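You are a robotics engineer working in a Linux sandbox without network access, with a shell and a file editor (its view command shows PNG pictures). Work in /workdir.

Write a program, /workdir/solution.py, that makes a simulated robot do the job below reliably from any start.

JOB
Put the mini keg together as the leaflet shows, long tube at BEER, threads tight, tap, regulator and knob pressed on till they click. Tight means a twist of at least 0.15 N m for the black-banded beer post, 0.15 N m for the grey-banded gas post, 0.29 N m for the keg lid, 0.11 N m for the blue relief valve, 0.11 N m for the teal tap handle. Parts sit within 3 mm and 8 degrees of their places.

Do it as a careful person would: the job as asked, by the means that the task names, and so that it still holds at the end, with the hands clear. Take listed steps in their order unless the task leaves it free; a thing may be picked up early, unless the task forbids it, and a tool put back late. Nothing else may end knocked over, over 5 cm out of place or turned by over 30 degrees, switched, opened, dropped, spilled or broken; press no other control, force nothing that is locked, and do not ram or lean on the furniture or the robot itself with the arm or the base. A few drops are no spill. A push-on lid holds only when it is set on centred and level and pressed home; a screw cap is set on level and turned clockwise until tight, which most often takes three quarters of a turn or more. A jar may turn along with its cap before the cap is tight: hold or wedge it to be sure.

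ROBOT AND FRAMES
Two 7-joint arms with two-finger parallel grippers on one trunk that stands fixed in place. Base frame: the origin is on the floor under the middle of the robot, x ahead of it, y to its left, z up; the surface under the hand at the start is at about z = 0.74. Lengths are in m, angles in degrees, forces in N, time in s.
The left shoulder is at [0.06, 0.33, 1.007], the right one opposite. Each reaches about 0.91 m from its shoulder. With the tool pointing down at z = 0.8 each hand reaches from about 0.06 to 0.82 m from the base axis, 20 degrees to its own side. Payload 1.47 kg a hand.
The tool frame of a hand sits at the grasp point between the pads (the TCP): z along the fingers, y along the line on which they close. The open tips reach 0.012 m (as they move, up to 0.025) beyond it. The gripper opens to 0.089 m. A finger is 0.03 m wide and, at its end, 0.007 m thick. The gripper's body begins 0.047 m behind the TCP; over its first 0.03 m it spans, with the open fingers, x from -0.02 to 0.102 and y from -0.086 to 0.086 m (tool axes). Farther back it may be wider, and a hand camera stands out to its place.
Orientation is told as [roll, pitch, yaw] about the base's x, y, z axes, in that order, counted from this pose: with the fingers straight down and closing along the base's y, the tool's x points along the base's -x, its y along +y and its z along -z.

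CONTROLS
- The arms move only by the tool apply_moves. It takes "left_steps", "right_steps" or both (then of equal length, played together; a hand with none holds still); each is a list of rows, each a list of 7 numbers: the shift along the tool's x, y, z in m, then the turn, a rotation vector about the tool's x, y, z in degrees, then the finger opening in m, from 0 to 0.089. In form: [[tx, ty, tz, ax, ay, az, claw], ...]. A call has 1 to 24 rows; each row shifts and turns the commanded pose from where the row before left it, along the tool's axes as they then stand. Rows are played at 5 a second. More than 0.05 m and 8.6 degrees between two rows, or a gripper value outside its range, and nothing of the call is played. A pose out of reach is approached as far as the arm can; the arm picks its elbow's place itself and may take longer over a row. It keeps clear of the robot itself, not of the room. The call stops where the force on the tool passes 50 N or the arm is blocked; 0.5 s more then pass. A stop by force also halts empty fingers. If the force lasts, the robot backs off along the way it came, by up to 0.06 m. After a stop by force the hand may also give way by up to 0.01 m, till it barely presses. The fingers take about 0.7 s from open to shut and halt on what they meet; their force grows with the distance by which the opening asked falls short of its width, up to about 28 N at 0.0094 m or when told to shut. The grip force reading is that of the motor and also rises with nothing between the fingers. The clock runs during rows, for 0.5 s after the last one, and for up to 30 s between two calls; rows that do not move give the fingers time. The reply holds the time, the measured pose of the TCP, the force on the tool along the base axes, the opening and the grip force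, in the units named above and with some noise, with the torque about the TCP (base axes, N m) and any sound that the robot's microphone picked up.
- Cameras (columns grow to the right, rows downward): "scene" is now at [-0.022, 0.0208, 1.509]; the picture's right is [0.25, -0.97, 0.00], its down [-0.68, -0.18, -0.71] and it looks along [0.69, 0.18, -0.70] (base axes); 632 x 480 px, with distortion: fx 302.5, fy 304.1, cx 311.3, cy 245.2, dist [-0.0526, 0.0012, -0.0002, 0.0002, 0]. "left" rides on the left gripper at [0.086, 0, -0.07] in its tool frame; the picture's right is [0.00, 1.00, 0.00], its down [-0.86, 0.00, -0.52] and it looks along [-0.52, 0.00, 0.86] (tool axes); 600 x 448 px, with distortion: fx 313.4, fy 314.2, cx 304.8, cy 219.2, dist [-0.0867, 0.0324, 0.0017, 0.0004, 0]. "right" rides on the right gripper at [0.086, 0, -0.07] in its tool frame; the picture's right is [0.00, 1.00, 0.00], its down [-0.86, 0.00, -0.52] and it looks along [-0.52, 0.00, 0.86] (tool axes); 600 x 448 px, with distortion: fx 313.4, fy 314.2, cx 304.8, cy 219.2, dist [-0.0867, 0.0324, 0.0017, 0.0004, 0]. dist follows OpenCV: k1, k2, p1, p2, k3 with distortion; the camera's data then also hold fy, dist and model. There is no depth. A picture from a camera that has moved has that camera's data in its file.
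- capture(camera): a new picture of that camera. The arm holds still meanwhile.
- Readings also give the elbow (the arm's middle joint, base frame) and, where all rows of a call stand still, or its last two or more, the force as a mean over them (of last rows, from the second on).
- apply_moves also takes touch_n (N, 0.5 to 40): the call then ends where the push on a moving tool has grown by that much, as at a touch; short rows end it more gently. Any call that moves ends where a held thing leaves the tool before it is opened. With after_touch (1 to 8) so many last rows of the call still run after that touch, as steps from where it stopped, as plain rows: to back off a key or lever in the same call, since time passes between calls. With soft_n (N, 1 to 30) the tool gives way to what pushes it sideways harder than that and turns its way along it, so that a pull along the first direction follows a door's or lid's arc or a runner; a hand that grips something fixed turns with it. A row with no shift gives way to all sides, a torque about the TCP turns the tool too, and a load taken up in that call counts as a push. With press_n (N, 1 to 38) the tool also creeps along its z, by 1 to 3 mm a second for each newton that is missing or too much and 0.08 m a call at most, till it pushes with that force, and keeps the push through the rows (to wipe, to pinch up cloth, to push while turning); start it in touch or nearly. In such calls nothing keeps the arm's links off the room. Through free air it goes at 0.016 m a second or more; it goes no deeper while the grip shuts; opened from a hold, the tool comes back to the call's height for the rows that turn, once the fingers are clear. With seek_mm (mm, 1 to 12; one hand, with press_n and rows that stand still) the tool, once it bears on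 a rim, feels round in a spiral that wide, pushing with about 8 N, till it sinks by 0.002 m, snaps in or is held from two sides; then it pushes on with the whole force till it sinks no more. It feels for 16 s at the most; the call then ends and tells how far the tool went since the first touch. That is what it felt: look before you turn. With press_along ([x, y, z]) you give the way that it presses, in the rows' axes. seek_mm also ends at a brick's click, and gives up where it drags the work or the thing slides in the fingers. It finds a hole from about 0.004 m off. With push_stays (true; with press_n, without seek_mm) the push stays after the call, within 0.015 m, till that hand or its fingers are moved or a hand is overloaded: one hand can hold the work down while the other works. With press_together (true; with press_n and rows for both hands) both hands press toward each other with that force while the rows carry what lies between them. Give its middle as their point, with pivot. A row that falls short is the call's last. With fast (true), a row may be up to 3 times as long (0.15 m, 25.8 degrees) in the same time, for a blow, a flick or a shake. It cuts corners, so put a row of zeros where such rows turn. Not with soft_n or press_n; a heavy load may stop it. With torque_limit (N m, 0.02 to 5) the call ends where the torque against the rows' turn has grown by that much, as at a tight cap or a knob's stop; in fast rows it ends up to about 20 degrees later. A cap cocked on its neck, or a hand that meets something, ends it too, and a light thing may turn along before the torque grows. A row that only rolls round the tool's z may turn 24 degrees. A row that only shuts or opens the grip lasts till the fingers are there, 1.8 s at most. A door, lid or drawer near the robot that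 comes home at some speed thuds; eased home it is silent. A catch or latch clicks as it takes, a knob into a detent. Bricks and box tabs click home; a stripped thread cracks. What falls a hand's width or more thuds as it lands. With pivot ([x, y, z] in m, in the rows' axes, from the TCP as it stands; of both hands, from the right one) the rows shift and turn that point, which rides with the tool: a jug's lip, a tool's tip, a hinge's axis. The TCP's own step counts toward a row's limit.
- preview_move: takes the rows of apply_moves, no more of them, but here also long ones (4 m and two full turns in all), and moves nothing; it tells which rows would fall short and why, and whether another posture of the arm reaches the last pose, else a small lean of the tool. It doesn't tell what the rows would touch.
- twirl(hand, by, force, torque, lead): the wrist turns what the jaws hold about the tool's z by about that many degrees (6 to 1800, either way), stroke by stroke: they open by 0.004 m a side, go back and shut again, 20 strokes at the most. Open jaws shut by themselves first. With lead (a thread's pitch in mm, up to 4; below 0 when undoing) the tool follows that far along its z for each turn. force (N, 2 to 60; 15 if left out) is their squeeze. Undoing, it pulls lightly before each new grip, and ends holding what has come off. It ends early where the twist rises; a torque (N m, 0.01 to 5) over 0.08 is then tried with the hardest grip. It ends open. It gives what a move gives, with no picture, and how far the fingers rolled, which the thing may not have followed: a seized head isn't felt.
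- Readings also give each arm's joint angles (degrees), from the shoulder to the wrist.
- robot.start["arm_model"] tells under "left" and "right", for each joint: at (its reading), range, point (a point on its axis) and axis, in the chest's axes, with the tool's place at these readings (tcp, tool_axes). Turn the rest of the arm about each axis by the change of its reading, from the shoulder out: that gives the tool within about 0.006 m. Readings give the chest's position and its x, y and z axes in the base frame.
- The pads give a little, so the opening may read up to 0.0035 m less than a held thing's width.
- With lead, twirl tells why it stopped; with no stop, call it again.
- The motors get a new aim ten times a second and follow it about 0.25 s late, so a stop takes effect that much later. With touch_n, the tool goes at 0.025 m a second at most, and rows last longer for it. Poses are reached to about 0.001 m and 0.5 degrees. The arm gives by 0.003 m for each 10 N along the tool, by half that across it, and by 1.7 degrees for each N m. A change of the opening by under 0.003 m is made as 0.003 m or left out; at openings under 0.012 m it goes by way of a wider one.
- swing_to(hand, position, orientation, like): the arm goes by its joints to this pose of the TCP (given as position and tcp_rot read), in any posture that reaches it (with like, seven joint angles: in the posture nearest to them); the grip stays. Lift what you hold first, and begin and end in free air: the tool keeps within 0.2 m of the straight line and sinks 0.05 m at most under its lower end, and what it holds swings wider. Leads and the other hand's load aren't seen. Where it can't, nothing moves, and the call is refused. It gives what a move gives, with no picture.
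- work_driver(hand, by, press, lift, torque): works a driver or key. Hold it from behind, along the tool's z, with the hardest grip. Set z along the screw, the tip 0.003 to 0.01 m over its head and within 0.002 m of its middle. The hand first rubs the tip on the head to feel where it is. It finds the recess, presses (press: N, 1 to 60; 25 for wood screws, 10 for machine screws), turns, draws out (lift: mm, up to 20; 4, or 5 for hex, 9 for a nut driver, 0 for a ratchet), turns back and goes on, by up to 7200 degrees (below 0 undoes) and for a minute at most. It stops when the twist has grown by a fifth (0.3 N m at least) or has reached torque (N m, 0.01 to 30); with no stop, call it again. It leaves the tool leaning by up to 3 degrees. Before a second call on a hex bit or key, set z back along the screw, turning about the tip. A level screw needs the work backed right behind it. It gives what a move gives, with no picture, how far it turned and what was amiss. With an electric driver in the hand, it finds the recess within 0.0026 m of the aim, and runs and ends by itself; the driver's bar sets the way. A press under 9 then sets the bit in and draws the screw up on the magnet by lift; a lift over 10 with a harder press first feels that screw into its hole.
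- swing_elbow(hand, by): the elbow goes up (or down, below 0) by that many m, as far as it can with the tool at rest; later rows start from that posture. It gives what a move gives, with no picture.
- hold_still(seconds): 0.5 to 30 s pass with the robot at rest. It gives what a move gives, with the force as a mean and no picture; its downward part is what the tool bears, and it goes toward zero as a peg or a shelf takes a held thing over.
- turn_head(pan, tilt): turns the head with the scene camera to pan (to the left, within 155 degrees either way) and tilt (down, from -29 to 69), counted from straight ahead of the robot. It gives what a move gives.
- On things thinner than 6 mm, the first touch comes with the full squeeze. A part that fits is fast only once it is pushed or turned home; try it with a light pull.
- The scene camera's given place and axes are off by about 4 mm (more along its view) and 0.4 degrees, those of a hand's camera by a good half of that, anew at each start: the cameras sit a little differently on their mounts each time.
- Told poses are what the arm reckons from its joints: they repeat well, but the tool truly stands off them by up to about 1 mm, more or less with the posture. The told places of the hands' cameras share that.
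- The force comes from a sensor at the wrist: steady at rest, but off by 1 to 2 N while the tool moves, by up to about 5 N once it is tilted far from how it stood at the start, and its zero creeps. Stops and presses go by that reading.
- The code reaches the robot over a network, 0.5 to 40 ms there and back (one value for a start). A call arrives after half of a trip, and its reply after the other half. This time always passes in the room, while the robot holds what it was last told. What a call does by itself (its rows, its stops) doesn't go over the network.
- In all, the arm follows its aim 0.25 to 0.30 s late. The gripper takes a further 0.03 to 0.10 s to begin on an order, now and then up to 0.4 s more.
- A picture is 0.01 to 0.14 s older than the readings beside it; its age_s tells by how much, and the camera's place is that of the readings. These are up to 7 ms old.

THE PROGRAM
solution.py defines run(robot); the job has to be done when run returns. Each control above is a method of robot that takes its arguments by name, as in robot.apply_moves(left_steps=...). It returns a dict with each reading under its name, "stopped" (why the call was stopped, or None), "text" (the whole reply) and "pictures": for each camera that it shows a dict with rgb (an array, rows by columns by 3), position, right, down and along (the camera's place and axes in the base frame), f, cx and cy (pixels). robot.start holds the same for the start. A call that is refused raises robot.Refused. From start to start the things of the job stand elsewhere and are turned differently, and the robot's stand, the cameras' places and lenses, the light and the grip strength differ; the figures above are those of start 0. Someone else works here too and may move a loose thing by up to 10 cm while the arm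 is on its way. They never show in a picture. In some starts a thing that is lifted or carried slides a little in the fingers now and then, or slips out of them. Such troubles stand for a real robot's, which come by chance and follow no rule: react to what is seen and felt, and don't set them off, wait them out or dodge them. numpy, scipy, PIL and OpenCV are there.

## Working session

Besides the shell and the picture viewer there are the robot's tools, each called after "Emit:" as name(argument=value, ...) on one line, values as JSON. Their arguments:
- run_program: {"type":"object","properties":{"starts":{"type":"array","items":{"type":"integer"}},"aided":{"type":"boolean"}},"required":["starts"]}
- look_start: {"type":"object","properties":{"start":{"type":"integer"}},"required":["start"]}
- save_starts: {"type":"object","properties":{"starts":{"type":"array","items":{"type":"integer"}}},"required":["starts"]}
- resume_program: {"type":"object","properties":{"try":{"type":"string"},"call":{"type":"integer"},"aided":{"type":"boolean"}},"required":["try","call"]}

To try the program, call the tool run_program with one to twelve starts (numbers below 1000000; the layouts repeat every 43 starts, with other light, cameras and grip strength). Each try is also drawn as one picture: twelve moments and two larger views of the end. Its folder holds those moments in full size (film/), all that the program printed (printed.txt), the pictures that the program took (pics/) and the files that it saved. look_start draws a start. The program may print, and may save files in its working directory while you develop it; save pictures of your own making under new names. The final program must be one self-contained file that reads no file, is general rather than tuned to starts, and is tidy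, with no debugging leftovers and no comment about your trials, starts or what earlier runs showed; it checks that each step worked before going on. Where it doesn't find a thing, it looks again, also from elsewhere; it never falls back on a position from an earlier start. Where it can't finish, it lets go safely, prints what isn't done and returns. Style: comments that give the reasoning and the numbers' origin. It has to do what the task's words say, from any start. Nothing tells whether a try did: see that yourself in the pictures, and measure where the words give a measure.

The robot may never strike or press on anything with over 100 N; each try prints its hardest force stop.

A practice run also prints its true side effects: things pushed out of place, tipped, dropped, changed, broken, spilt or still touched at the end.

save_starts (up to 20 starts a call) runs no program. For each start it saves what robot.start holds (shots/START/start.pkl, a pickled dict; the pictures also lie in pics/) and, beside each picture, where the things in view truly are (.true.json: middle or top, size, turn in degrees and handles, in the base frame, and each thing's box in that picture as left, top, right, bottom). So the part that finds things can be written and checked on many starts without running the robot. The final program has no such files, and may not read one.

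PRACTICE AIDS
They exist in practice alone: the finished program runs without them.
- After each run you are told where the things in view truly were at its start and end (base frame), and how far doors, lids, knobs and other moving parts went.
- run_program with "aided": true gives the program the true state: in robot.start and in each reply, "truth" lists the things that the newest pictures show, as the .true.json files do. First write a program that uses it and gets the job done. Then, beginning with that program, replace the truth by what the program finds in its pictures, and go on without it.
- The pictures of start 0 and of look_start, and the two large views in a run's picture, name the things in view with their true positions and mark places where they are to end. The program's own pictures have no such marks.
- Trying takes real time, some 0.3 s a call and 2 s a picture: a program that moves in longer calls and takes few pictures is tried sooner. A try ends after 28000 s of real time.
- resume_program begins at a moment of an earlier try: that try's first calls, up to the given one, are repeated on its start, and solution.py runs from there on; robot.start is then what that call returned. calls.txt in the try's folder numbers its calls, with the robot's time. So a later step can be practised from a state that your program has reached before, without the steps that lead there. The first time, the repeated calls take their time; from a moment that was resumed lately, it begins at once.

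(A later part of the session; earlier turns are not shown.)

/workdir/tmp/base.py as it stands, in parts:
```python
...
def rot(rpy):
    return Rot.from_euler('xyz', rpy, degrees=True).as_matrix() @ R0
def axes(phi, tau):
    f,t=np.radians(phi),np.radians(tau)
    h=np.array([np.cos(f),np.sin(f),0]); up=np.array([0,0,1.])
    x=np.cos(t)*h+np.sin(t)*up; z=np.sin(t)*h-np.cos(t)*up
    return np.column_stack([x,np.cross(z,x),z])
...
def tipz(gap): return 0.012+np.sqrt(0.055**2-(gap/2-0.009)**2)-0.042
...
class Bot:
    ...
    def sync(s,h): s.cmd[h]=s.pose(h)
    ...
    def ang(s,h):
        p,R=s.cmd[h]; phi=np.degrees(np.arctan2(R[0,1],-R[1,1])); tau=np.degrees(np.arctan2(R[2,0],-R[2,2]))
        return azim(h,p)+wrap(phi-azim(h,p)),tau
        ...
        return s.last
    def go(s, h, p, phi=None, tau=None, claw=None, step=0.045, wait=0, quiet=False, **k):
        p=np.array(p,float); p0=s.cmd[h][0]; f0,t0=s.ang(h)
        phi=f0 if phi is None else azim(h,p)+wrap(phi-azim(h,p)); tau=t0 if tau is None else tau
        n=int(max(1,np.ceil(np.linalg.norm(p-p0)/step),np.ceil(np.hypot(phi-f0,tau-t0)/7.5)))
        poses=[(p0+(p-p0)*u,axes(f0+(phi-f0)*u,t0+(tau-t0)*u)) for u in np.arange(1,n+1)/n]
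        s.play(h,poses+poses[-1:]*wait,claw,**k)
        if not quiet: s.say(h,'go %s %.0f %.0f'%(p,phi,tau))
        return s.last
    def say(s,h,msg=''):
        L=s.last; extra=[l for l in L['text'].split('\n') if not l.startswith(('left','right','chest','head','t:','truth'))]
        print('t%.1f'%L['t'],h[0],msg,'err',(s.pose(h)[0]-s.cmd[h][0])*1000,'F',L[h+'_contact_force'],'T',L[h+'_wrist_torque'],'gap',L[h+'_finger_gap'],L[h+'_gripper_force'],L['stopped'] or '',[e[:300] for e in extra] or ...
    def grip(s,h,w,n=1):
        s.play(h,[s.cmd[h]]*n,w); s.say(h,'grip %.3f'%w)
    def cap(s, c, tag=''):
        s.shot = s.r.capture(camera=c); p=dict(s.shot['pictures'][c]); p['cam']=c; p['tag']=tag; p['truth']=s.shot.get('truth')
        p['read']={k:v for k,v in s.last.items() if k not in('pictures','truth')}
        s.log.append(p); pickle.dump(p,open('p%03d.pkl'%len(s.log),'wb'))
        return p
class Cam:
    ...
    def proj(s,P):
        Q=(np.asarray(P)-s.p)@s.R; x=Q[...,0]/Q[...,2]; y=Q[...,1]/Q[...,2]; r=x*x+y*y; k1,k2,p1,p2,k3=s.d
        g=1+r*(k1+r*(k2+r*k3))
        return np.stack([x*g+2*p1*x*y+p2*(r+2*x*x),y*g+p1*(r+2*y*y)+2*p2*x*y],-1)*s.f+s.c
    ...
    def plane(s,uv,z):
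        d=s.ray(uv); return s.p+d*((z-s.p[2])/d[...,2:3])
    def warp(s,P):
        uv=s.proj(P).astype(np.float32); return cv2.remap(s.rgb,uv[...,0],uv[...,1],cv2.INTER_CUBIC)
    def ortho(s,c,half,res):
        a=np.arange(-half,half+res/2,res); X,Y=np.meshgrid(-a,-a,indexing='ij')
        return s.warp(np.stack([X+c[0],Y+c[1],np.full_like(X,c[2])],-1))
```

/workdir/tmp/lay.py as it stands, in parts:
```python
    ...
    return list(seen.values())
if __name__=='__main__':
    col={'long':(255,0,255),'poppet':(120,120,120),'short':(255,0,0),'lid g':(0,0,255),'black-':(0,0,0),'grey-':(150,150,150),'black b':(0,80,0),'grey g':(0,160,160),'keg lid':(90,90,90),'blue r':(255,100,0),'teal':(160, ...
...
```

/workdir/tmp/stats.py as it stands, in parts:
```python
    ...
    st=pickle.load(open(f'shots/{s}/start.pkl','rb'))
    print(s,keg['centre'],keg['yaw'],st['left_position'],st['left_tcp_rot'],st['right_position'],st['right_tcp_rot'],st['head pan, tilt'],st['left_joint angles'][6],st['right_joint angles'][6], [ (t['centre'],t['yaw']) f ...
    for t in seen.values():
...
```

View /workdir/tmp/a.png

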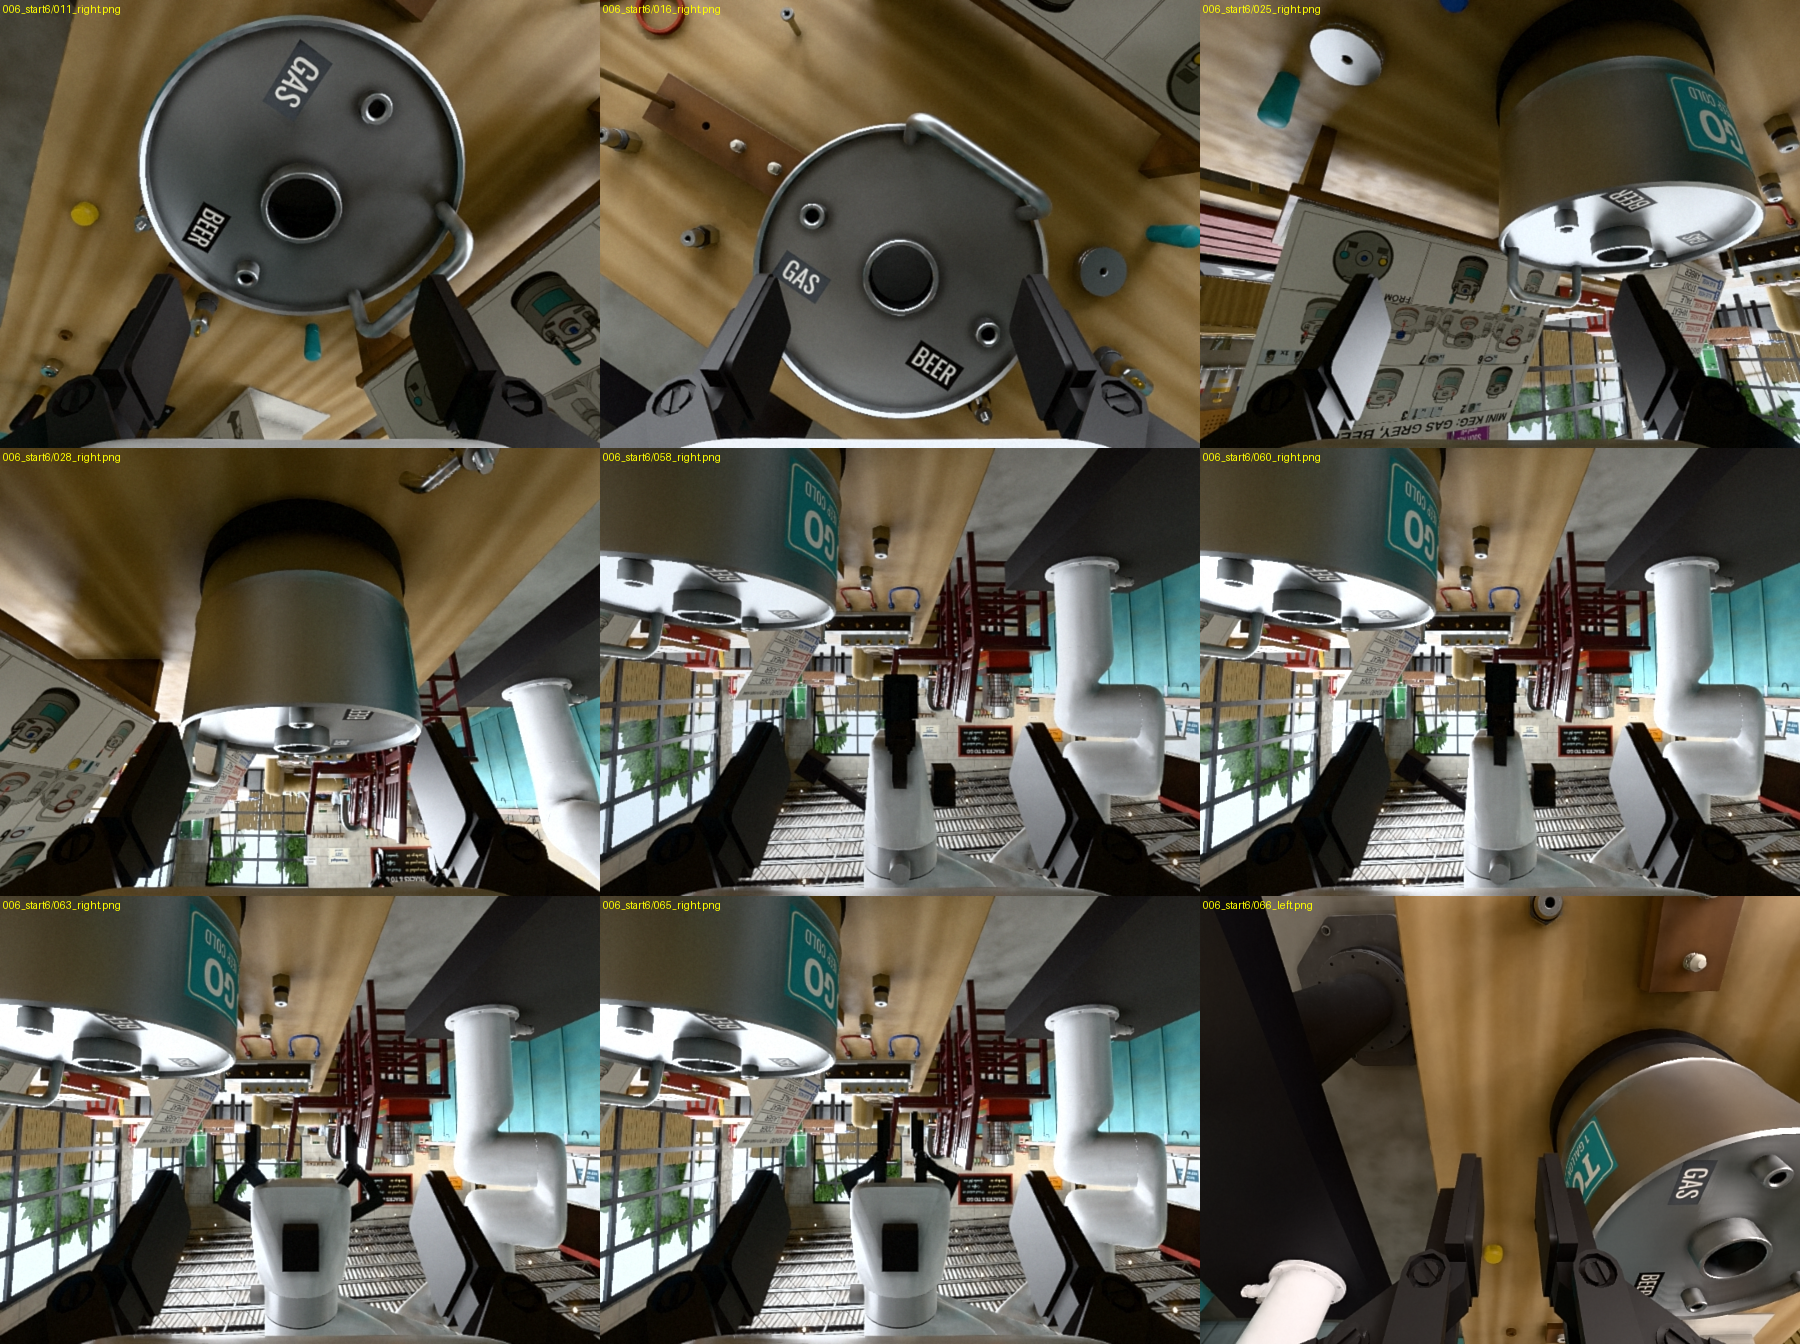

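```bash
cd /workdir; cat > tmp/t2.py <<'EOF'
import pickle,numpy as np,sys
sys.path.insert(0,'tmp')
from base import *
def grid(im,a0,b0,res,step=0.01,sa=1,sb=1):
    im=np.ascontiguousarray(im)
    for k in range(-100,200):
        v=k*step
        x=int(round(sa*(v-a0)/res)); y=int(round(sb*(v-b0)/res))
        if 0<=x<im.shape[1]:
            im[::4,x]=(255,255,0); 
            if k%2==0: cv2.putText(im,'%d'%round(v*1000),(x+1,10),0,0.35,(255,0,0))
        if 0<=y<im.shape[0]:
            im[y,::4]=(255,255,0); 
            if k%2==0: cv2.putText(im,'%d'%round(v*1000),(0,y-1),0,0.35,(255,0,0))
    return im
if __name__=='__main__':
    out=[]
    for n,ax in ((19,0),(21,1),(22,1)):
        p=pickle.load(open('runs/006_start6/p%03d.pkl'%n,'rb')); c=Cam(p)
        t=np.array(p['read']['left_position']); R=rot(p['read']['left_tcp_rot'])
        res=0.0004; A,Z=np.meshgrid(np.arange(-0.12,0.12,res),np.arange(-0.25,0.04,res))
        im=c.warp(t+A[...,None]*R[:,ax]+Z[...,None]*R[:,2])
        im=(255*(im/255.)**0.6).astype(np.uint8)
        out.append(grid(im,-0.12,-0.25,res))
    cv2.imwrite('tmp/a.png',np.hstack(out)[...,::-1])
EOF
python3 tmp/t2.py
```

```text
(no output)
```

View /workdir/tmp/a.png

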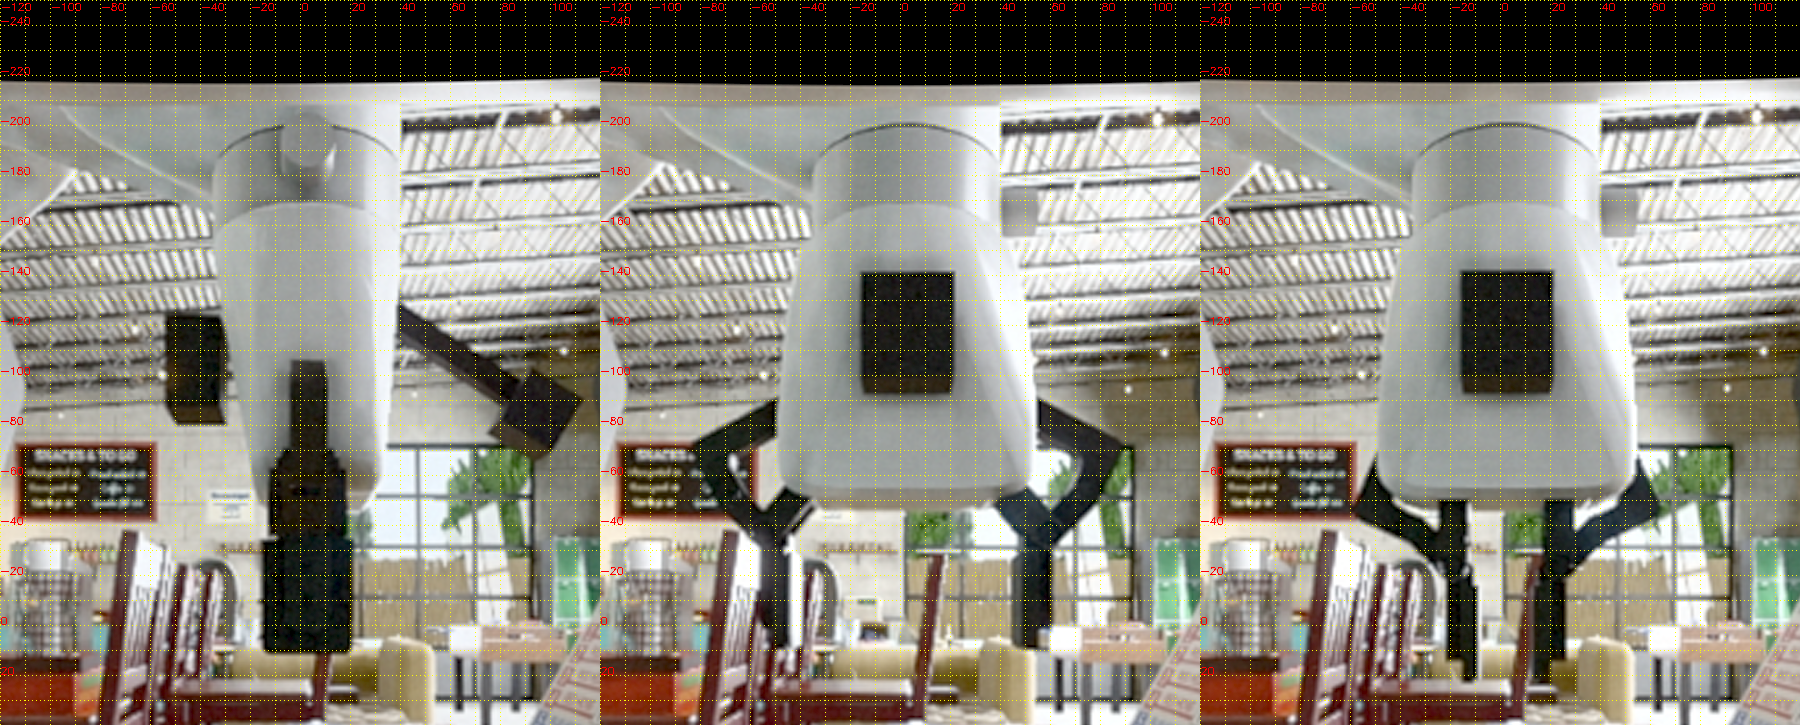

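```bash
cd /workdir; cat > tmp/t3.py <<'EOF'
import pickle,numpy as np,sys
sys.path.insert(0,'tmp')
from base import *
from t2 import grid
P=[pickle.load(open('runs/006_start6/p%03d.pkl'%n,'rb')) for n in range(1,19)]
rows=[]
for c0,half in (((0.55,-0.07,0.91),0.016),((0.55,0.07,0.91),0.016),((0.55,0,0.91),0.032)):
    r=[]
    for i in (0,1,2,3,4,5,6):
        im=Cam(P[i]).ortho(c0,half,half/128); im=np.ascontiguousarray(im); cv2.drawMarker(im,(128,128),(255,0,0)); r.append(im)
    rows.append(np.hstack(r))
cv2.imwrite('tmp/a.png',np.vstack(rows)[...,::-1])
EOF
python3 tmp/t3.py
```

```text
(no output)
```

View /workdir/tmp/a.png

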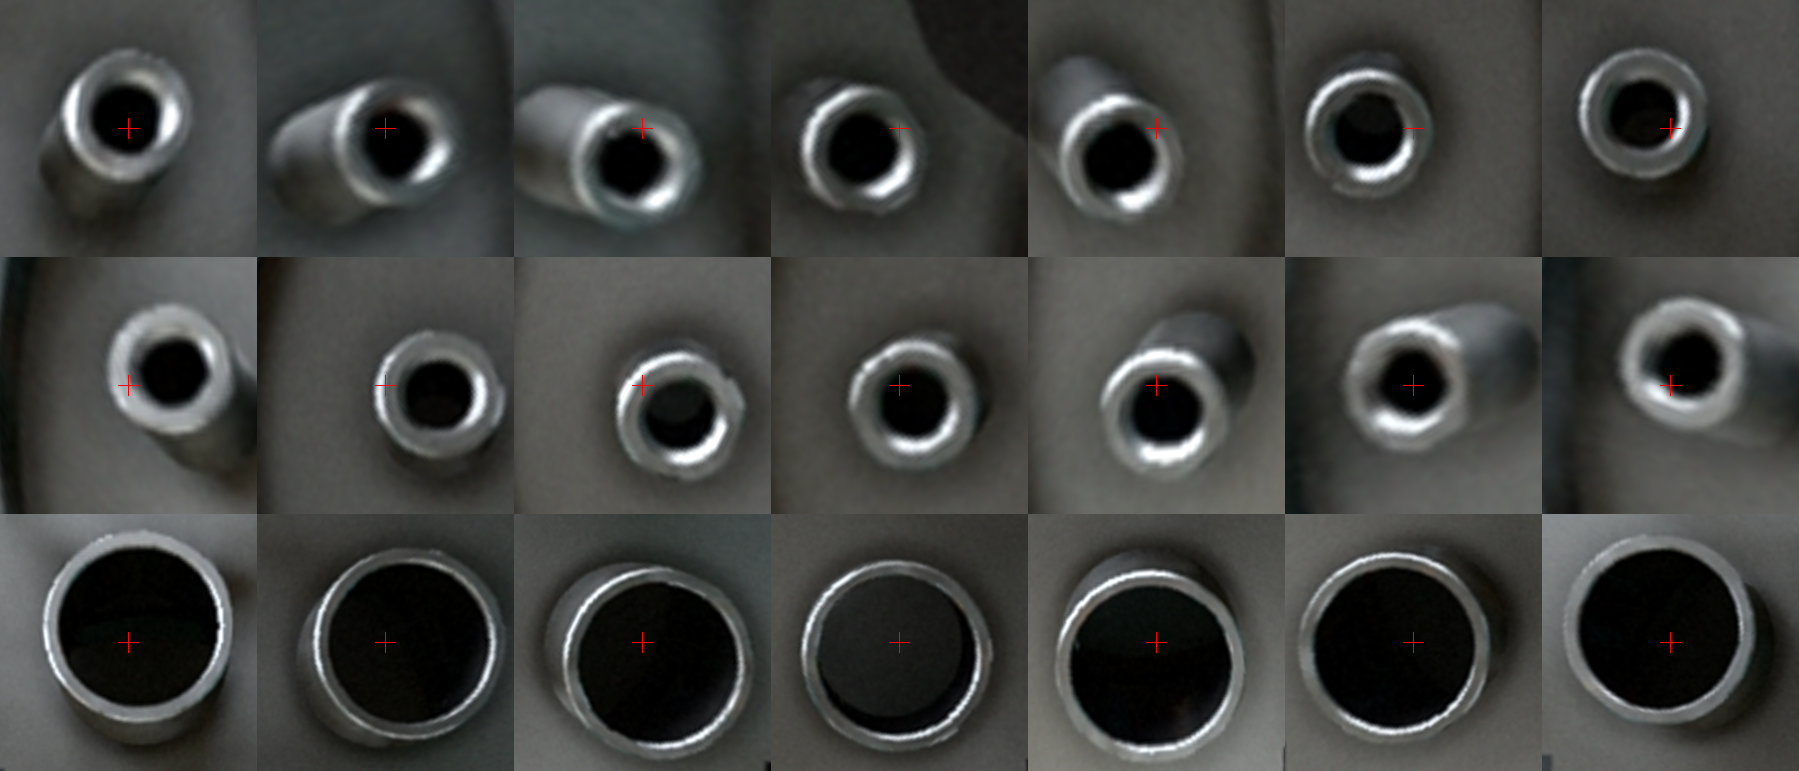

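```bash
cd /workdir; cat > tmp/t4.py <<'EOF'
import pickle,numpy as np,sys
sys.path.insert(0,'tmp')
from base import *
from scipy import ndimage as ndi
from scipy.optimize import least_squares
def hole(cam,c,r,search=0.008):
    g=cam.rgb.astype(np.float32).mean(2); res=r/10
    a=np.arange(-(search+1.6*r),search+1.6*r,res); X,Y=np.meshgrid(a,a,indexing='ij')
    uv=cam.proj(np.stack([X+c[0],Y+c[1],X*0+c[2]],-1)); im=np.log(8+ndi.map_coordinates(g,[uv[...,1],uv[...,0]],order=1,mode='nearest'))
    k=np.hypot(*np.mgrid[-14:15,-14:15])/10; T=((k>1.03)&(k<1.2))/((k>1.03)&(k<1.2)).sum()-(k<0.9)/(k<0.9).sum()
    s=cv2.filter2D(im,-1,T); i,j=np.unravel_index(s.argmax(),s.shape); c=np.array([c[0]+a[i],c[1]+a[j],c[2]])
    for it in range(2):
        th=np.linspace(0,2*np.pi,48,endpoint=False); rr=r+np.linspace(-0.002,0.002,41)
        P=c+np.stack([np.outer(np.cos(th),rr),np.outer(np.sin(th),rr),np.zeros((48,41))],-1); uv=cam.proj(P)
        v=np.log(25+ndi.map_coordinates(g,[uv[...,1],uv[...,0]],order=3,mode='nearest')); d=ndi.gaussian_filter1d(v,2,axis=1,order=1)
        m=d.argmax(1); E=P[np.arange(48),m]
        f=least_squares(lambda q:np.hypot(*(E[:,:2]-q[:2]).T)-q[2],[c[0],c[1],r],loss='soft_l1',f_scale=0.0002); c=np.array([*f.x[:2],c[2]])
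    return cam.proj(E),c,f.x[2],np.median(abs(f.fun))
if __name__=='__main__':
    P=[pickle.load(open('runs/006_start6/p%03d.pkl'%n,'rb')) for n in list(range(1,8))+list(range(10,17))]
    obs=[]
    for i,p in enumerate(P):
        cam=Cam(p)
        for k,(c,r) in enumerate((((0.55,-0.068,0.912),0.0043),((0.55,0.068,0.912),0.0043),((0.55,0,0.912),0.0198))):
            uv,cc,rr,e=hole(cam,c,r); obs.append((i,k,uv))
    def res(q,full=False):
        out=[]
        for i,k,uv in obs:
            d=q[8:14] if P[i]['cam']=='left' else q[14:20]
            cam=Cam(P[i],d[:3],d[3:]); z=q[4] if k<2 else q[5]; r=q[6] if k<2 else q[7]
            c=q[:2]+[-1,1,0][k]*q[3]*np.array([-np.sin(q[2]),np.cos(q[2])])
            E=cam.plane(uv,z)[:,:2]-c; e=np.hypot(*E.T)-r; out.append(e/0.0002)
            if full:
                f=least_squares(lambda q:np.hypot(*(E-q[:2]).T)-q[2],[0,0,r],loss='soft_l1',f_scale=0.0002); print(i,k,(f.x*1000).round(2),end=' | ' if k<2 else '\n')
        out.append(q[8:20]/np.array([.002]*3+[.005]*3+[.002]*3+[.005]*3))
        return np.concatenate(out)
    f=least_squares(res,[0.55,0,0,0.068,0.912,0.912,0.0043,0.02]+[0]*12,loss='soft_l1',x_scale=0.001)
    np.set_printoptions(precision=5); print(f.x[:8],f.x[8:14],f.x[14:]); res(f.x,True)
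EOF
python3 tmp/t4.py
```

```text
[ 0.54977 -0.00016  0.00755  0.04029  0.94653  0.94914  0.00255  0.01166] [-0.00113  0.01459  0.04439  0.00093  0.00016 -0.00319] [ 0.00075  0.01467  0.04047  0.00808  0.00553 -0.00821]
0 0 [-0.82 -0.37  2.44] | 0 1 [-0.72 -0.24  2.34] | 0 2 [-0.78 -0.25 11.52]
1 0 [-0.94 -0.66  2.31] | 1 1 [-0.63 -0.43  2.51] | 1 2 [-0.8  -0.61 11.61]
2 0 [-0.93 -0.41  2.27] | 2 1 [-0.77 -0.53  2.57] | 2 2 [-0.91 -0.64 11.61]
3 0 [-0.   -0.13  2.54] | 3 1 [ 0.16 -0.1   2.49] | 3 2 [ 0.31  0.17 11.92]
4 0 [-0.62 -0.31  2.48] | 4 1 [-0.52 -0.09  2.45] | 4 2 [-0.58 -0.33 11.62]
5 0 [-0.62 -0.33  2.64] | 5 1 [-0.38 -0.19  2.25] | 5 2 [-0.6  -0.23 11.56]
6 0 [-0.73 -0.66  2.52] | 6 1 [-0.5  -0.67  2.21] | 6 2 [-0.61 -0.47 11.51]
7 0 [0.53 0.42 2.53] | 7 1 [0.46 0.48 2.47] | 7 2 [ 0.48  0.37 11.62]
8 0 [0.48 0.14 2.56] | 8 1 [0.36 0.29 2.32] | 8 2 [ 0.43  0.22 11.58]
9 0 [0.63 0.21 2.61] | 9 1 [0.31 0.45 2.36] | 9 2 [ 0.46  0.29 11.63]
10 0 [0.02 0.35 2.68] | 10 1 [ 0.06 -0.02  2.52] | 10 2 [-0.02  0.06 11.65]
11 0 [0.44 0.07 2.59] | 11 1 [0.11 0.11 2.52] | 11 2 [ 0.28 -0.02 11.7 ]
12 0 [0.87 0.57 2.41] | 12 1 [0.69 0.29 2.68] | 12 2 [ 0.66  0.35 11.65]
13 0 [0.36 0.38 2.4 ] | 13 1 [0.22 0.25 2.57] | 13 2 [ 0.28  0.22 11.64]
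```

```bash
cd /workdir; python3 - <<'EOF'
s=open('tmp/t4.py').read()
s=s.replace("out.append(e/0.0002)","out.append(e/0.0002*0.16/(cam.p[2]-z))")
s=s.replace("c=q[:2]+[-1,1,0]","c=(q[:2] if P[i]['cam']=='right' else q[20:22])+[-1,1,0]").replace("+[0]*12,","+[0]*12+[0.55,0],").replace("f.x[14:])","f.x[14:20],f.x[20:])")
open('tmp/t4.py','w').write(s)
EOF
python3 tmp/t4.py
```

```text
[ 0.54915 -0.00049 -0.00304  0.08263  0.89232  0.89773  0.00508  0.02381] [-0.00097 -0.00895 -0.01879  0.00055 -0.00612  0.00804] [ 0.00173 -0.00918 -0.02874 -0.00009  0.00516 -0.00012] [0.54942 0.00115]
0 0 [-0.06  0.01  5.01] | 0 1 [-0.02  0.11  4.83] | 0 2 [-0.12 -0.01 23.65]
1 0 [ 0.16 -0.37  4.73] | 1 1 [0.   0.1  5.12] | 1 2 [-0.02 -0.05 23.82]
2 0 [-0.08 -0.01  4.67] | 2 1 [ 0.   -0.18  5.22] | 2 2 [-0.12 -0.08 23.76]
3 0 [0.24 0.16 5.22] | 3 1 [0.29 0.16 5.08] | 3 2 [ 0.55  0.56 24.2 ]
4 0 [-0.24 -0.19  5.12] | 4 1 [-0.22  0.05  5.01] | 4 2 [-0.19 -0.17 23.86]
5 0 [ 0.59 -0.02  5.39] | 5 1 [0.3  0.31 4.63] | 5 2 [ 0.29  0.01 23.73]
6 0 [-0.17 -0.06  5.15] | 6 1 [0.09 0.39 4.56] | 6 2 [-0.04  0.17 23.62]
7 0 [-0.04  0.09  5.17] | 7 1 [0.22 0.14 5.06] | 7 2 [ 0.04 -0.07 23.81]
8 0 [ 0.04 -0.08  5.23] | 8 1 [0.2  0.08 4.76] | 8 2 [ 0.13 -0.05 23.71]
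9 0 [ 0.08 -0.17  5.33] | 9 1 [-0.17  0.3   4.84] | 9 2 [-0.02 -0.06 23.85]
10 0 [-0.23  0.91  5.46] | 10 1 [-0.19 -0.06  5.17] | 10 2 [-0.33  0.05 23.84]
11 0 [ 0.23 -0.03  5.29] | 11 1 [-0.04 -0.14  5.16] | 11 2 [ 0.15 -0.27 23.95]
12 0 [0.29 0.29 4.95] | 12 1 [ 0.32 -0.05  5.53] | 12 2 [ 0.06 -0.   23.92]
13 0 [-0.21  0.23  4.92] | 13 1 [-0.09 -0.07  5.25] | 13 2 [-0.2  -0.06 23.88]
```

```bash
cd /workdir; python3 - <<'EOF'
s=open('tmp/base.py').read()
s=s.replace("""        p=np.array(p,float); p0=s.cmd[h][0]; f0,t0=s.ang(h)""","""        if resync: s.sync(h)
        p=np.array(p,float); p0=s.cmd[h][0]; f0,t0=s.ang(h)""").replace("quiet=False, **k","quiet=False, resync=True, **k")
open('tmp/base.py','w').write(s)
EOF
cat tmp/base.py > solution.py; cat >> solution.py <<'EOF'
def run(robot):
    b = Bot(robot)
    K=np.array([0.55,0.0,0.0])
    b.go('left',[0.35,0.4,1.05],90,0,quiet=True)
    h='right'
    for p,phi,tau in (([0.53,-0.02,1.1],120,0),([0.55,0,0.97],120,0),([0.55,0,0.97],-60,0),([0.53,-0.02,1.1],-60,0),([0.6,0.03,1.1],34,30),([0.57,0,0.98],34,30)):
        b.go(h,p,phi,tau,wait=2,quiet=True); b.cap(h,'keg')
    for xy in ([0.55,-0.021],[0.55,-0.068],[0.5,0],[0.45,0.0],[0.4,-0.1]):
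        b.go(h,[*xy,0.98],-90,0,claw=0,wait=2,quiet=True)
        if xy[0]<0.42: b.go(h,[*xy,0.79],quiet=True)
        b.go(h,[*xy,b.cmd[h][0][2]-0.07],touch_n=1.5,step=0.004,quiet=True); b.say(h,'touch %s %s'%(xy,b.last['right_position']))
        b.go(h,[*xy,0.98],quiet=True)
    b.go(h,[0.35,-0.35,1.05],-90,0,claw=0.089,quiet=True)
    L=[('long',[0.539,0.307],0.875,0.03),('short',[0.692,0.247],0.767,0.03),('poppet',[0.544,0.211],0.776,0.03),('bpost',[0.431,0.2],0.772,0.045),('gasket',[0.623,0.404],0.7415,0.08)]
    Rr=[('tap',[0.465,-0.156],0.785,0.05),('reg',[0.575,-0.29],0.785,0.05),('lid',[0.658,-0.21],0.752,0.08),('valve',[0.556,-0.166],0.753,0.04),('handle',[0.737,-0.248],0.78,0.045),('knob',[0.381,-0.235],0.748,0.05)]
    for h,o,side,lst in (('left','right',1,L),('right','left',-1,Rr)):
        S=np.array([0.36,side*0.08,1.0])
        Rv=axes(side*90,85); V=S+[0,-side*0.095,-0.005]
        Rv=axes(side*90,85); pv=V-Rv@np.array([0.086,0,-0.07])
        b.go(o,[0.36,-side*0.25,1.0],side*90,85,claw=0.089,quiet=True)
        for name,xy,ztip,w in lst:
            phi=side*90; 
            if name=='tap': phi=144-90
            if name=='reg': phi=1-90
            if name=='handle': phi=-90
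            g=0.058 if name in('lid','gasket') else 0.02
            z=ztip+tipz(g)
            b.go(h,[xy[0]-0.03,xy[1],1.0],phi,0,claw=w,quiet=True); b.go(h,[*xy,z+0.05],wait=2,quiet=True); b.cap(h,name+' pre')
            b.go(h,[*xy,z+0.02],wait=1,quiet=True); b.go(h,[*xy,z],wait=1,touch_n=5,quiet=True); b.say(h,name+' down')
            b.grip(h,0.053 if name=='gasket' else 0.0)
            b.go(h,[*xy,z+0.04],wait=2,quiet=True); b.go(h,[xy[0]-0.03,xy[1],1.03],quiet=True)
            b.go(h,S+[0,0,tipz(g)+(0.11 if name=='long' else 0.012)],side*90,0,wait=2); b.cap(h,name+' held')
            b.go(o,pv,wait=2,quiet=True); b.cap(o,name+' side')
            b.go(o,pv+[0,-side*0.03,0],wait=1,quiet=True)
            if name!='long':
                b.go(h,S+[0,side*0.01,0.02],side*90,-50,wait=2,quiet=True); b.cap(o,name+' under')
            b.go(o,[0.36,-side*0.15,0.95],quiet=True)
            b.go(h,[xy[0]-0.03,xy[1],1.03],phi,0,quiet=True); b.go(h,[*xy,z+0.04],wait=2,quiet=True); b.go(h,[*xy,z+0.025],wait=2,quiet=True)
            b.go(h,[*xy,z-0.002],touch_n=2,step=0.004,quiet=True); b.say(h,name+' back'); b.grip(h,w); b.go(h,[*xy,z+0.05],quiet=True);b.go(h,[xy[0]-0.03,xy[1],1.0],quiet=True)
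        b.go(o,[0.36,-side*0.3,1.05],-side*0,0,quiet=True)
        b.go(h,[0.36,side*0.3,1.05],-side*0,0,quiet=True)
EOF
```

```text
(no output)
```

Emit:
run_program(starts=[6])

```text
start 6: the program ran to its end; ended at 409 s after 290 calls; force stops 0; side effects: none; picture: runs/007_start6/film.png
truly, at the start (base frame, m): long dip tube middle [0.539, 0.307, 0.82], turned -87.0 degrees; poppet middle [0.544, 0.211, 0.772], turned -87.0 degrees; short dip tube middle [0.692, 0.247, 0.759], turned 64.0 degrees; poppet middle [0.546, 0.163, 0.772], turned -87.0 degrees; lid gasket middle [0.623, 0.404, 0.743], turned -72.0 degrees; black-banded beer post middle [0.431, 0.2, 0.76], turned -57.0 degrees; black beer tap middle [0.465, -0.156, 0.772], turned 144.0 degrees; grey-banded gas post middle [0.469, 0.346, 0.76], turned -79.0 degrees; grey gas regulator middle [0.575, -0.29, 0.772], turned 1.0 degrees; keg lid middle [0.658, -0.21, 0.749], turned 1.0 degrees; blue relief valve middle [0.556, -0.166, 0.75], turned 55.0 degrees; teal tap handle middle [0.737, -0.248, 0.767], turned -173.0 degrees; yellow pressure knob middle [0.381, -0.235, 0.747], turned 34.0 degrees; tube stand middle [0.542, 0.235, 0.754], turned -87.0 degrees; mini keg middle [0.55, 0.0, 0.843], turned -90.0 degrees; valve rest middle [0.52, -0.27, 0.745], turned -90.0 degrees
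truly, at the end (base frame, m): long dip tube middle [0.533, 0.312, 0.82], turned -87.0 degrees; short dip tube middle [0.692, 0.247, 0.759], turned 65.0 degrees; lid gasket middle [0.623, 0.403, 0.743], turned -72.0 degrees; black-banded beer post middle [0.432, 0.199, 0.76], turned -57.0 degrees; black beer tap middle [0.465, -0.156, 0.772], turned 144.0 degrees; grey-banded gas post middle [0.469, 0.346, 0.76], turned -79.0 degrees; keg lid middle [0.658, -0.211, 0.749], turned 3.0 degrees; blue relief valve middle [0.623, -0.154, 0.751], turned 100.0 degrees; teal tap handle middle [0.737, -0.248, 0.767], turned -172.0 degrees; yellow pressure knob middle [0.381, -0.235, 0.747], turned 19.0 degrees; valve rest middle [0.52, -0.27, 0.745], turned -90.0 degrees; tube stand middle [0.542, 0.235, 0.754], turned -87.0 degrees; worn washer middle [0.41, -0.5, 0.744], turned -90.0 degrees; blue gas hose middle [0.395, 0.509, 0.744]; new washer middle [0.51, -0.5, 0.756], turned -90.0 degrees; washer block middle [0.51, -0.5, 0.749], turned -90.0 degrees
anged by as much as was asked; the commanded pose now lies on the row's line, as far along as the tool got"]
t310.9 r grip 0.080 err [-0.1  0.   0. ] F [-0.7, -0.1, 0.4] T [0.01, -0.11, -0.02] gap 0.0799 0.1  
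t318.7 r valve down err [-0.3     1.1     0.6091] F [-0.5, -0.1, 0.4] T [0.02, -0.09, -0.01] gap 0.04 0.0  
t319.9 r grip 0.000 err [-0.5     1.1     0.4091] F [-0.6, 0.0, 0.4] T [0.0, -0.1, -0.02] gap 0.0 21.4  
t324.5 r go [ 0.36  -0.08   1.037] -90 0 err [-0.3     0.1     1.4091] F [-0.7, -0.2, 0.2] T [0.01, -0.11, -0.01] gap 0.0 21.4  
t338.7 r valve back err [ 0.5     0.3    -0.0909] F [-0.9, -0.4, 0.3] T [0.04, -0.13, -0.01] gap 0.0 21.7  
t339.8 r grip 0.040 err [ 0.5     0.2    -0.0909] F [-0.8, 0.0, 0.4] T [-0.01, -0.1, -0.02] gap 0.04 0.0  
t348.0 r handle down err [ 0.3    -0.4    -0.3909] F [-0.6, -0.1, 0.5] T [0.01, -0.09, 0.0] gap 0.0446 0.1  
t349.2 r grip 0.000 err [ 0.3    -0.5    -0.0909] F [-0.7, 0.0, 0.6] T [-0.02, -0.12, -0.01] gap 0.0256 27.6  
t354.6 r go [ 0.36  -0.08   1.037] -90 0 err [ 0.6    -0.4     0.1091] F [-0.5, -0.1, 0.2] T [0.01, -0.07, -0.01] gap 0.0256 27.5  
t369.4 r handle back err [0. 0. 0.] F [-0.6, 0.2, 0.7] T [-0.02, -0.09, -0.02] gap 0.0256 28.3 stopped in row 7 (right hand): the force on the tool changed by as much as was asked; the commanded pose now lies on the row's line, as far along as the tool got ["stopped in row 7 (right hand): the force on the tool changed by as much as was asked; the commanded pose now lies on the row's line, as far along as the tool got"]
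t370.3 r grip 0.045 err [0.  0.1 0. ] F [-0.6, 0.1, 0.3] T [-0.01, -0.09, -0.01] gap 0.0454 0.0  
t379.1 r knob down err [-0.6    -0.4     0.1091] F [-0.5, 0.0, 0.3] T [0.0, -0.07, -0.01] gap 0.05 0.0  
t380.6 r grip 0.000 err [-0.6    -0.4     0.1091] F [-0.5, 0.1, 0.4] T [-0.01, -0.06, -0.01] gap 0.0281 27.8  
t385.0 r go [ 0.36  -0.08   1.037] -90 0 err [ 1.3    -0.      0.0091] F [-0.7, 0.0, 0.1] T [0.0, -0.11, -0.02] gap 0.0266 27.8  
t399.0 r knob back err [0. 0. 0.] F [-0.6, -0.2, 0.8] T [-0.01, -0.07, -0.01] gap 0.0266 27.7 stopped in row 7 (right hand): the force on the tool changed by as much as was asked; the commanded pose now lies on the row's line, as far along as the tool got ["stopped in row 7 (right hand): the force on the tool changed by as much as was asked; the commanded pose now lies on the row's line, as far along as the tool got"]
t399.9 r grip 0.050 err [0. 0. 0.] F [-0.7, -0.1, 0.3] T [0.0, -0.08, -0.01] gap 0.05 0.2
```

```bash
cd /workdir; cut -c1-190 runs/007_start6/printed.txt | sed 's/stopped in row.*/STOP/' | grep -v " go " | head -36; cat > tmp/t5.py <<'EOF'
import pickle,numpy as np,sys,glob
sys.path.insert(0,'tmp')
from base import *
from t2 import grid
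P=[pickle.load(open(f,'rb')) for f in sorted(glob.glob('runs/007_start6/p*.pkl'))]
out=[];und=[]
for p in P:
    if p['tag'].endswith('side'):
        h='left' if p['cam']=='right' else 'right'; c=Cam(p)
        t=np.array(p['read'][h+'_position']); R=rot(p['read'][h+'_tcp_rot'])
        z0=0.11 if 'long' in p['tag'] else -0.005
        res=0.00015; w=0.032 if p['tag'][:3] in('lid','gas') else 0.021; A,Z=np.meshgrid(np.arange(-w,w,res),z0+np.arange(0,0.08,res))
        im=c.warp(t+A[...,None]*R[:,1]+Z[...,None]*R[:,2])
        im=(255*(im/255.)**0.7).astype(np.uint8)
        out.append(grid(im,-w,z0,res,0.005))
    if p['tag'].endswith('under'): und.append(p['rgb'][40:340,150:450])
cv2.imwrite('tmp/a.png',np.vstack([cv2.copyMakeBorder(r,0,0,0,2000-r.shape[1],0) for r in (np.hstack(out[:5]),np.hstack(out[5:]))])[...,::-1])
cv2.imwrite('tmp/b.png',np.vstack([np.hstack(und[:5]),np.hstack(und[5:10])])[...,::-1])
EOF
python3 tmp/t5.py
```

```text
t33.7 r touch [0.55, -0.021] [0.5504, -0.02, 0.9405] err [0. 0. 0.] F [-0.5, -0.6, 1.1] T [0.03, -0.04, -0.01] gap 0.0 21.9 STOP
t39.1 r touch [0.55, -0.068] [0.5501, -0.0675, 0.9364] err [0. 0. 0.] F [-0.4, -0.2, 1.0] T [0.01, -0.02, 0.0] gap 0.0 22.5 STOP
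t44.9 r touch [0.5, 0] [0.5002, 0.0008, 0.9244] err [0. 0. 0.] F [-0.3, -0.3, 0.6] T [0.01, -0.03, 0.0] gap 0.0 22.9 STOP
t50.6 r touch [0.45, 0.0] [0.4495, 0.0006, 0.9324] err [0. 0. 0.] F [-0.2, -0.3, 0.4] T [0.03, -0.02, 0.0] gap 0.0 22.4 STOP
t56.9 r touch [0.4, -0.1] [0.3991, -0.0981, 0.7642] err [0. 0. 0.] F [-0.4, -0.1, 1.0] T [0.07, 0.0, 0.0] gap 0.0 22.6 STOP
t71.0 l long down err [ 0.5     0.2    -0.2909] F [0.4, 0.0, 0.1] T [0.01, 0.06, 0.01] gap 0.0295 0.2  
t71.9 l grip 0.000 err [ 0.5     0.2    -0.1909] F [0.4, 0.1, 0.4] T [0.0, 0.05, 0.01] gap 0.014 27.4  
t86.0 l long back err [0. 0. 0.] F [0.4, 0.4, 0.2] T [-0.03, 0.03, 0.0] gap 0.014 27.7 STOP
t86.9 l grip 0.030 err [ 0.   0.  -0.1] F [0.3, 0.1, -0.3] T [-0.03, 0.03, 0.01] gap 0.0299 0.0  
t94.8 l short down err [0.1    0.4    1.0091] F [0.1, 0.6, 0.2] T [-0.09, 0.01, 0.01] gap 0.0299 0.2  
t95.7 l grip 0.000 err [0.1    0.5    1.1091] F [0.2, 0.2, 0.4] T [-0.03, 0.02, 0.01] gap 0.0137 27.9  
t114.6 l short back err [0. 0. 0.] F [0.5, 0.2, 1.1] T [-0.03, 0.05, 0.01] gap 0.0133 28.3 STOP
t115.6 l grip 0.030 err [-0.1  0.  -0.1] F [0.3, 0.3, 0.2] T [-0.03, 0.04, 0.01] gap 0.0302 0.1  
t124.8 l poppet down err [0. 0. 0.] F [0.4, -0.1, 1.6] T [0.17, 0.09, 0.03] gap 0.0302 0.0 STOP
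t125.9 l grip 0.000 err [ 0.3 -0.2  0.8] F [0.2, 0.6, 3.8] T [0.27, 0.05, 0.01] gap 0.0 19.7  
t143.0 l poppet back err [0. 0. 0.] F [0.4, 0.7, 0.5] T [-0.11, 0.03, 0.01] gap 0.0 20.6 STOP
t143.9 l grip 0.030 err [ 0.   0.  -0.2] F [0.4, 0.5, 0.2] T [-0.07, 0.06, 0.01] gap 0.0299 0.0  
t153.2 l bpost down err [0.     0.1    0.6091] F [0.2, 0.3, -0.3] T [-0.05, 0.02, 0.02] gap 0.0446 0.0  
t154.3 l grip 0.000 err [0.     0.1    0.7091] F [0.0, 0.3, -0.1] T [-0.05, -0.01, 0.02] gap 0.0194 28.3  
t171.5 l bpost back err [0. 0. 0.] F [0.0, 0.5, 1.0] T [-0.06, 0.01, 0.01] gap 0.0194 27.9 STOP
t172.4 l grip 0.045 err [ 0.   0.  -0.1] F [0.3, 0.5, 0.3] T [-0.08, 0.03, 0.02] gap 0.0454 0.1  
t182.3 l gasket down err [ 0.      0.     -0.7348] F [0.1, 0.6, 0.5] T [-0.09, 0.01, 0.01] gap 0.0803 0.0  
t183.5 l grip 0.053 err [ 0.      0.     -0.4348] F [-0.1, 0.5, 0.5] T [-0.08, 0.0, 0.01] gap 0.0526 1.0  
t201.6 l gasket back err [0. 0. 0.] F [0.0, -0.2, 0.7] T [0.01, 0.01, 0.01] gap 0.0515 0.0 STOP
t202.5 l grip 0.080 err [ 0.   0.  -0.1] F [0.0, 0.0, -0.4] T [0.0, -0.01, 0.01] gap 0.0796 0.2  
t220.1 r tap down err [0. 0. 0.] F [-1.1, 0.4, 1.3] T [0.05, -0.18, 0.04] gap 0.05 0.2 STOP
t221.3 r grip 0.000 err [-0.7 -0.2  0.4] F [-0.5, -0.1, 0.6] T [0.06, -0.09, 0.0] gap 0.0 20.1  
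t244.8 r tap back err [0. 0. 0.] F [-0.8, -0.1, 2.3] T [0.16, -0.22, 0.0] gap 0.0 20.2 STOP
t246.0 r grip 0.050 err [-0.1 -0.5  0.9] F [-0.4, 2.4, 2.6] T [-0.01, -0.22, 0.14] gap 0.05 0.1  
t257.0 r reg down err [-0.6     0.4     0.3091] F [-0.7, 0.0, 0.2] T [0.0, -0.1, -0.01] gap 0.0504 0.0  
t257.9 r grip 0.000 err [-0.7     0.4     0.2091] F [-0.8, -0.2, 0.4] T [0.0, -0.09, -0.02] gap 0.0281 27.9  
t276.8 r reg back err [ 0.6    -0.8    -0.1909] F [-0.6, -0.3, 0.3] T [0.04, -0.09, 0.0] gap 0.0 22.9  
t277.9 r grip 0.050 err [ 0.6    -0.8     0.0091] F [-0.7, -0.2, 0.3] T [0.02, -0.09, -0.01] gap 0.0497 0.1  
t287.4 r lid down err [ 0.5     0.6    -0.5348] F [-0.7, -0.1, 0.4] T [0.01, -0.1, -0.01] gap 0.0796 0.0  
t289.1 r grip 0.000 err [ 0.2    -0.2    -0.4348] F [-1.0, 0.2, 0.3] T [0.0, -0.09, -0.02] gap 0.058 28.1  
t309.7 r lid back err [0. 0. 0.] F [-0.6, -0.2, 0.4] T [0.03, -0.06, -0.01] gap 0.058 27.3 STOP
```

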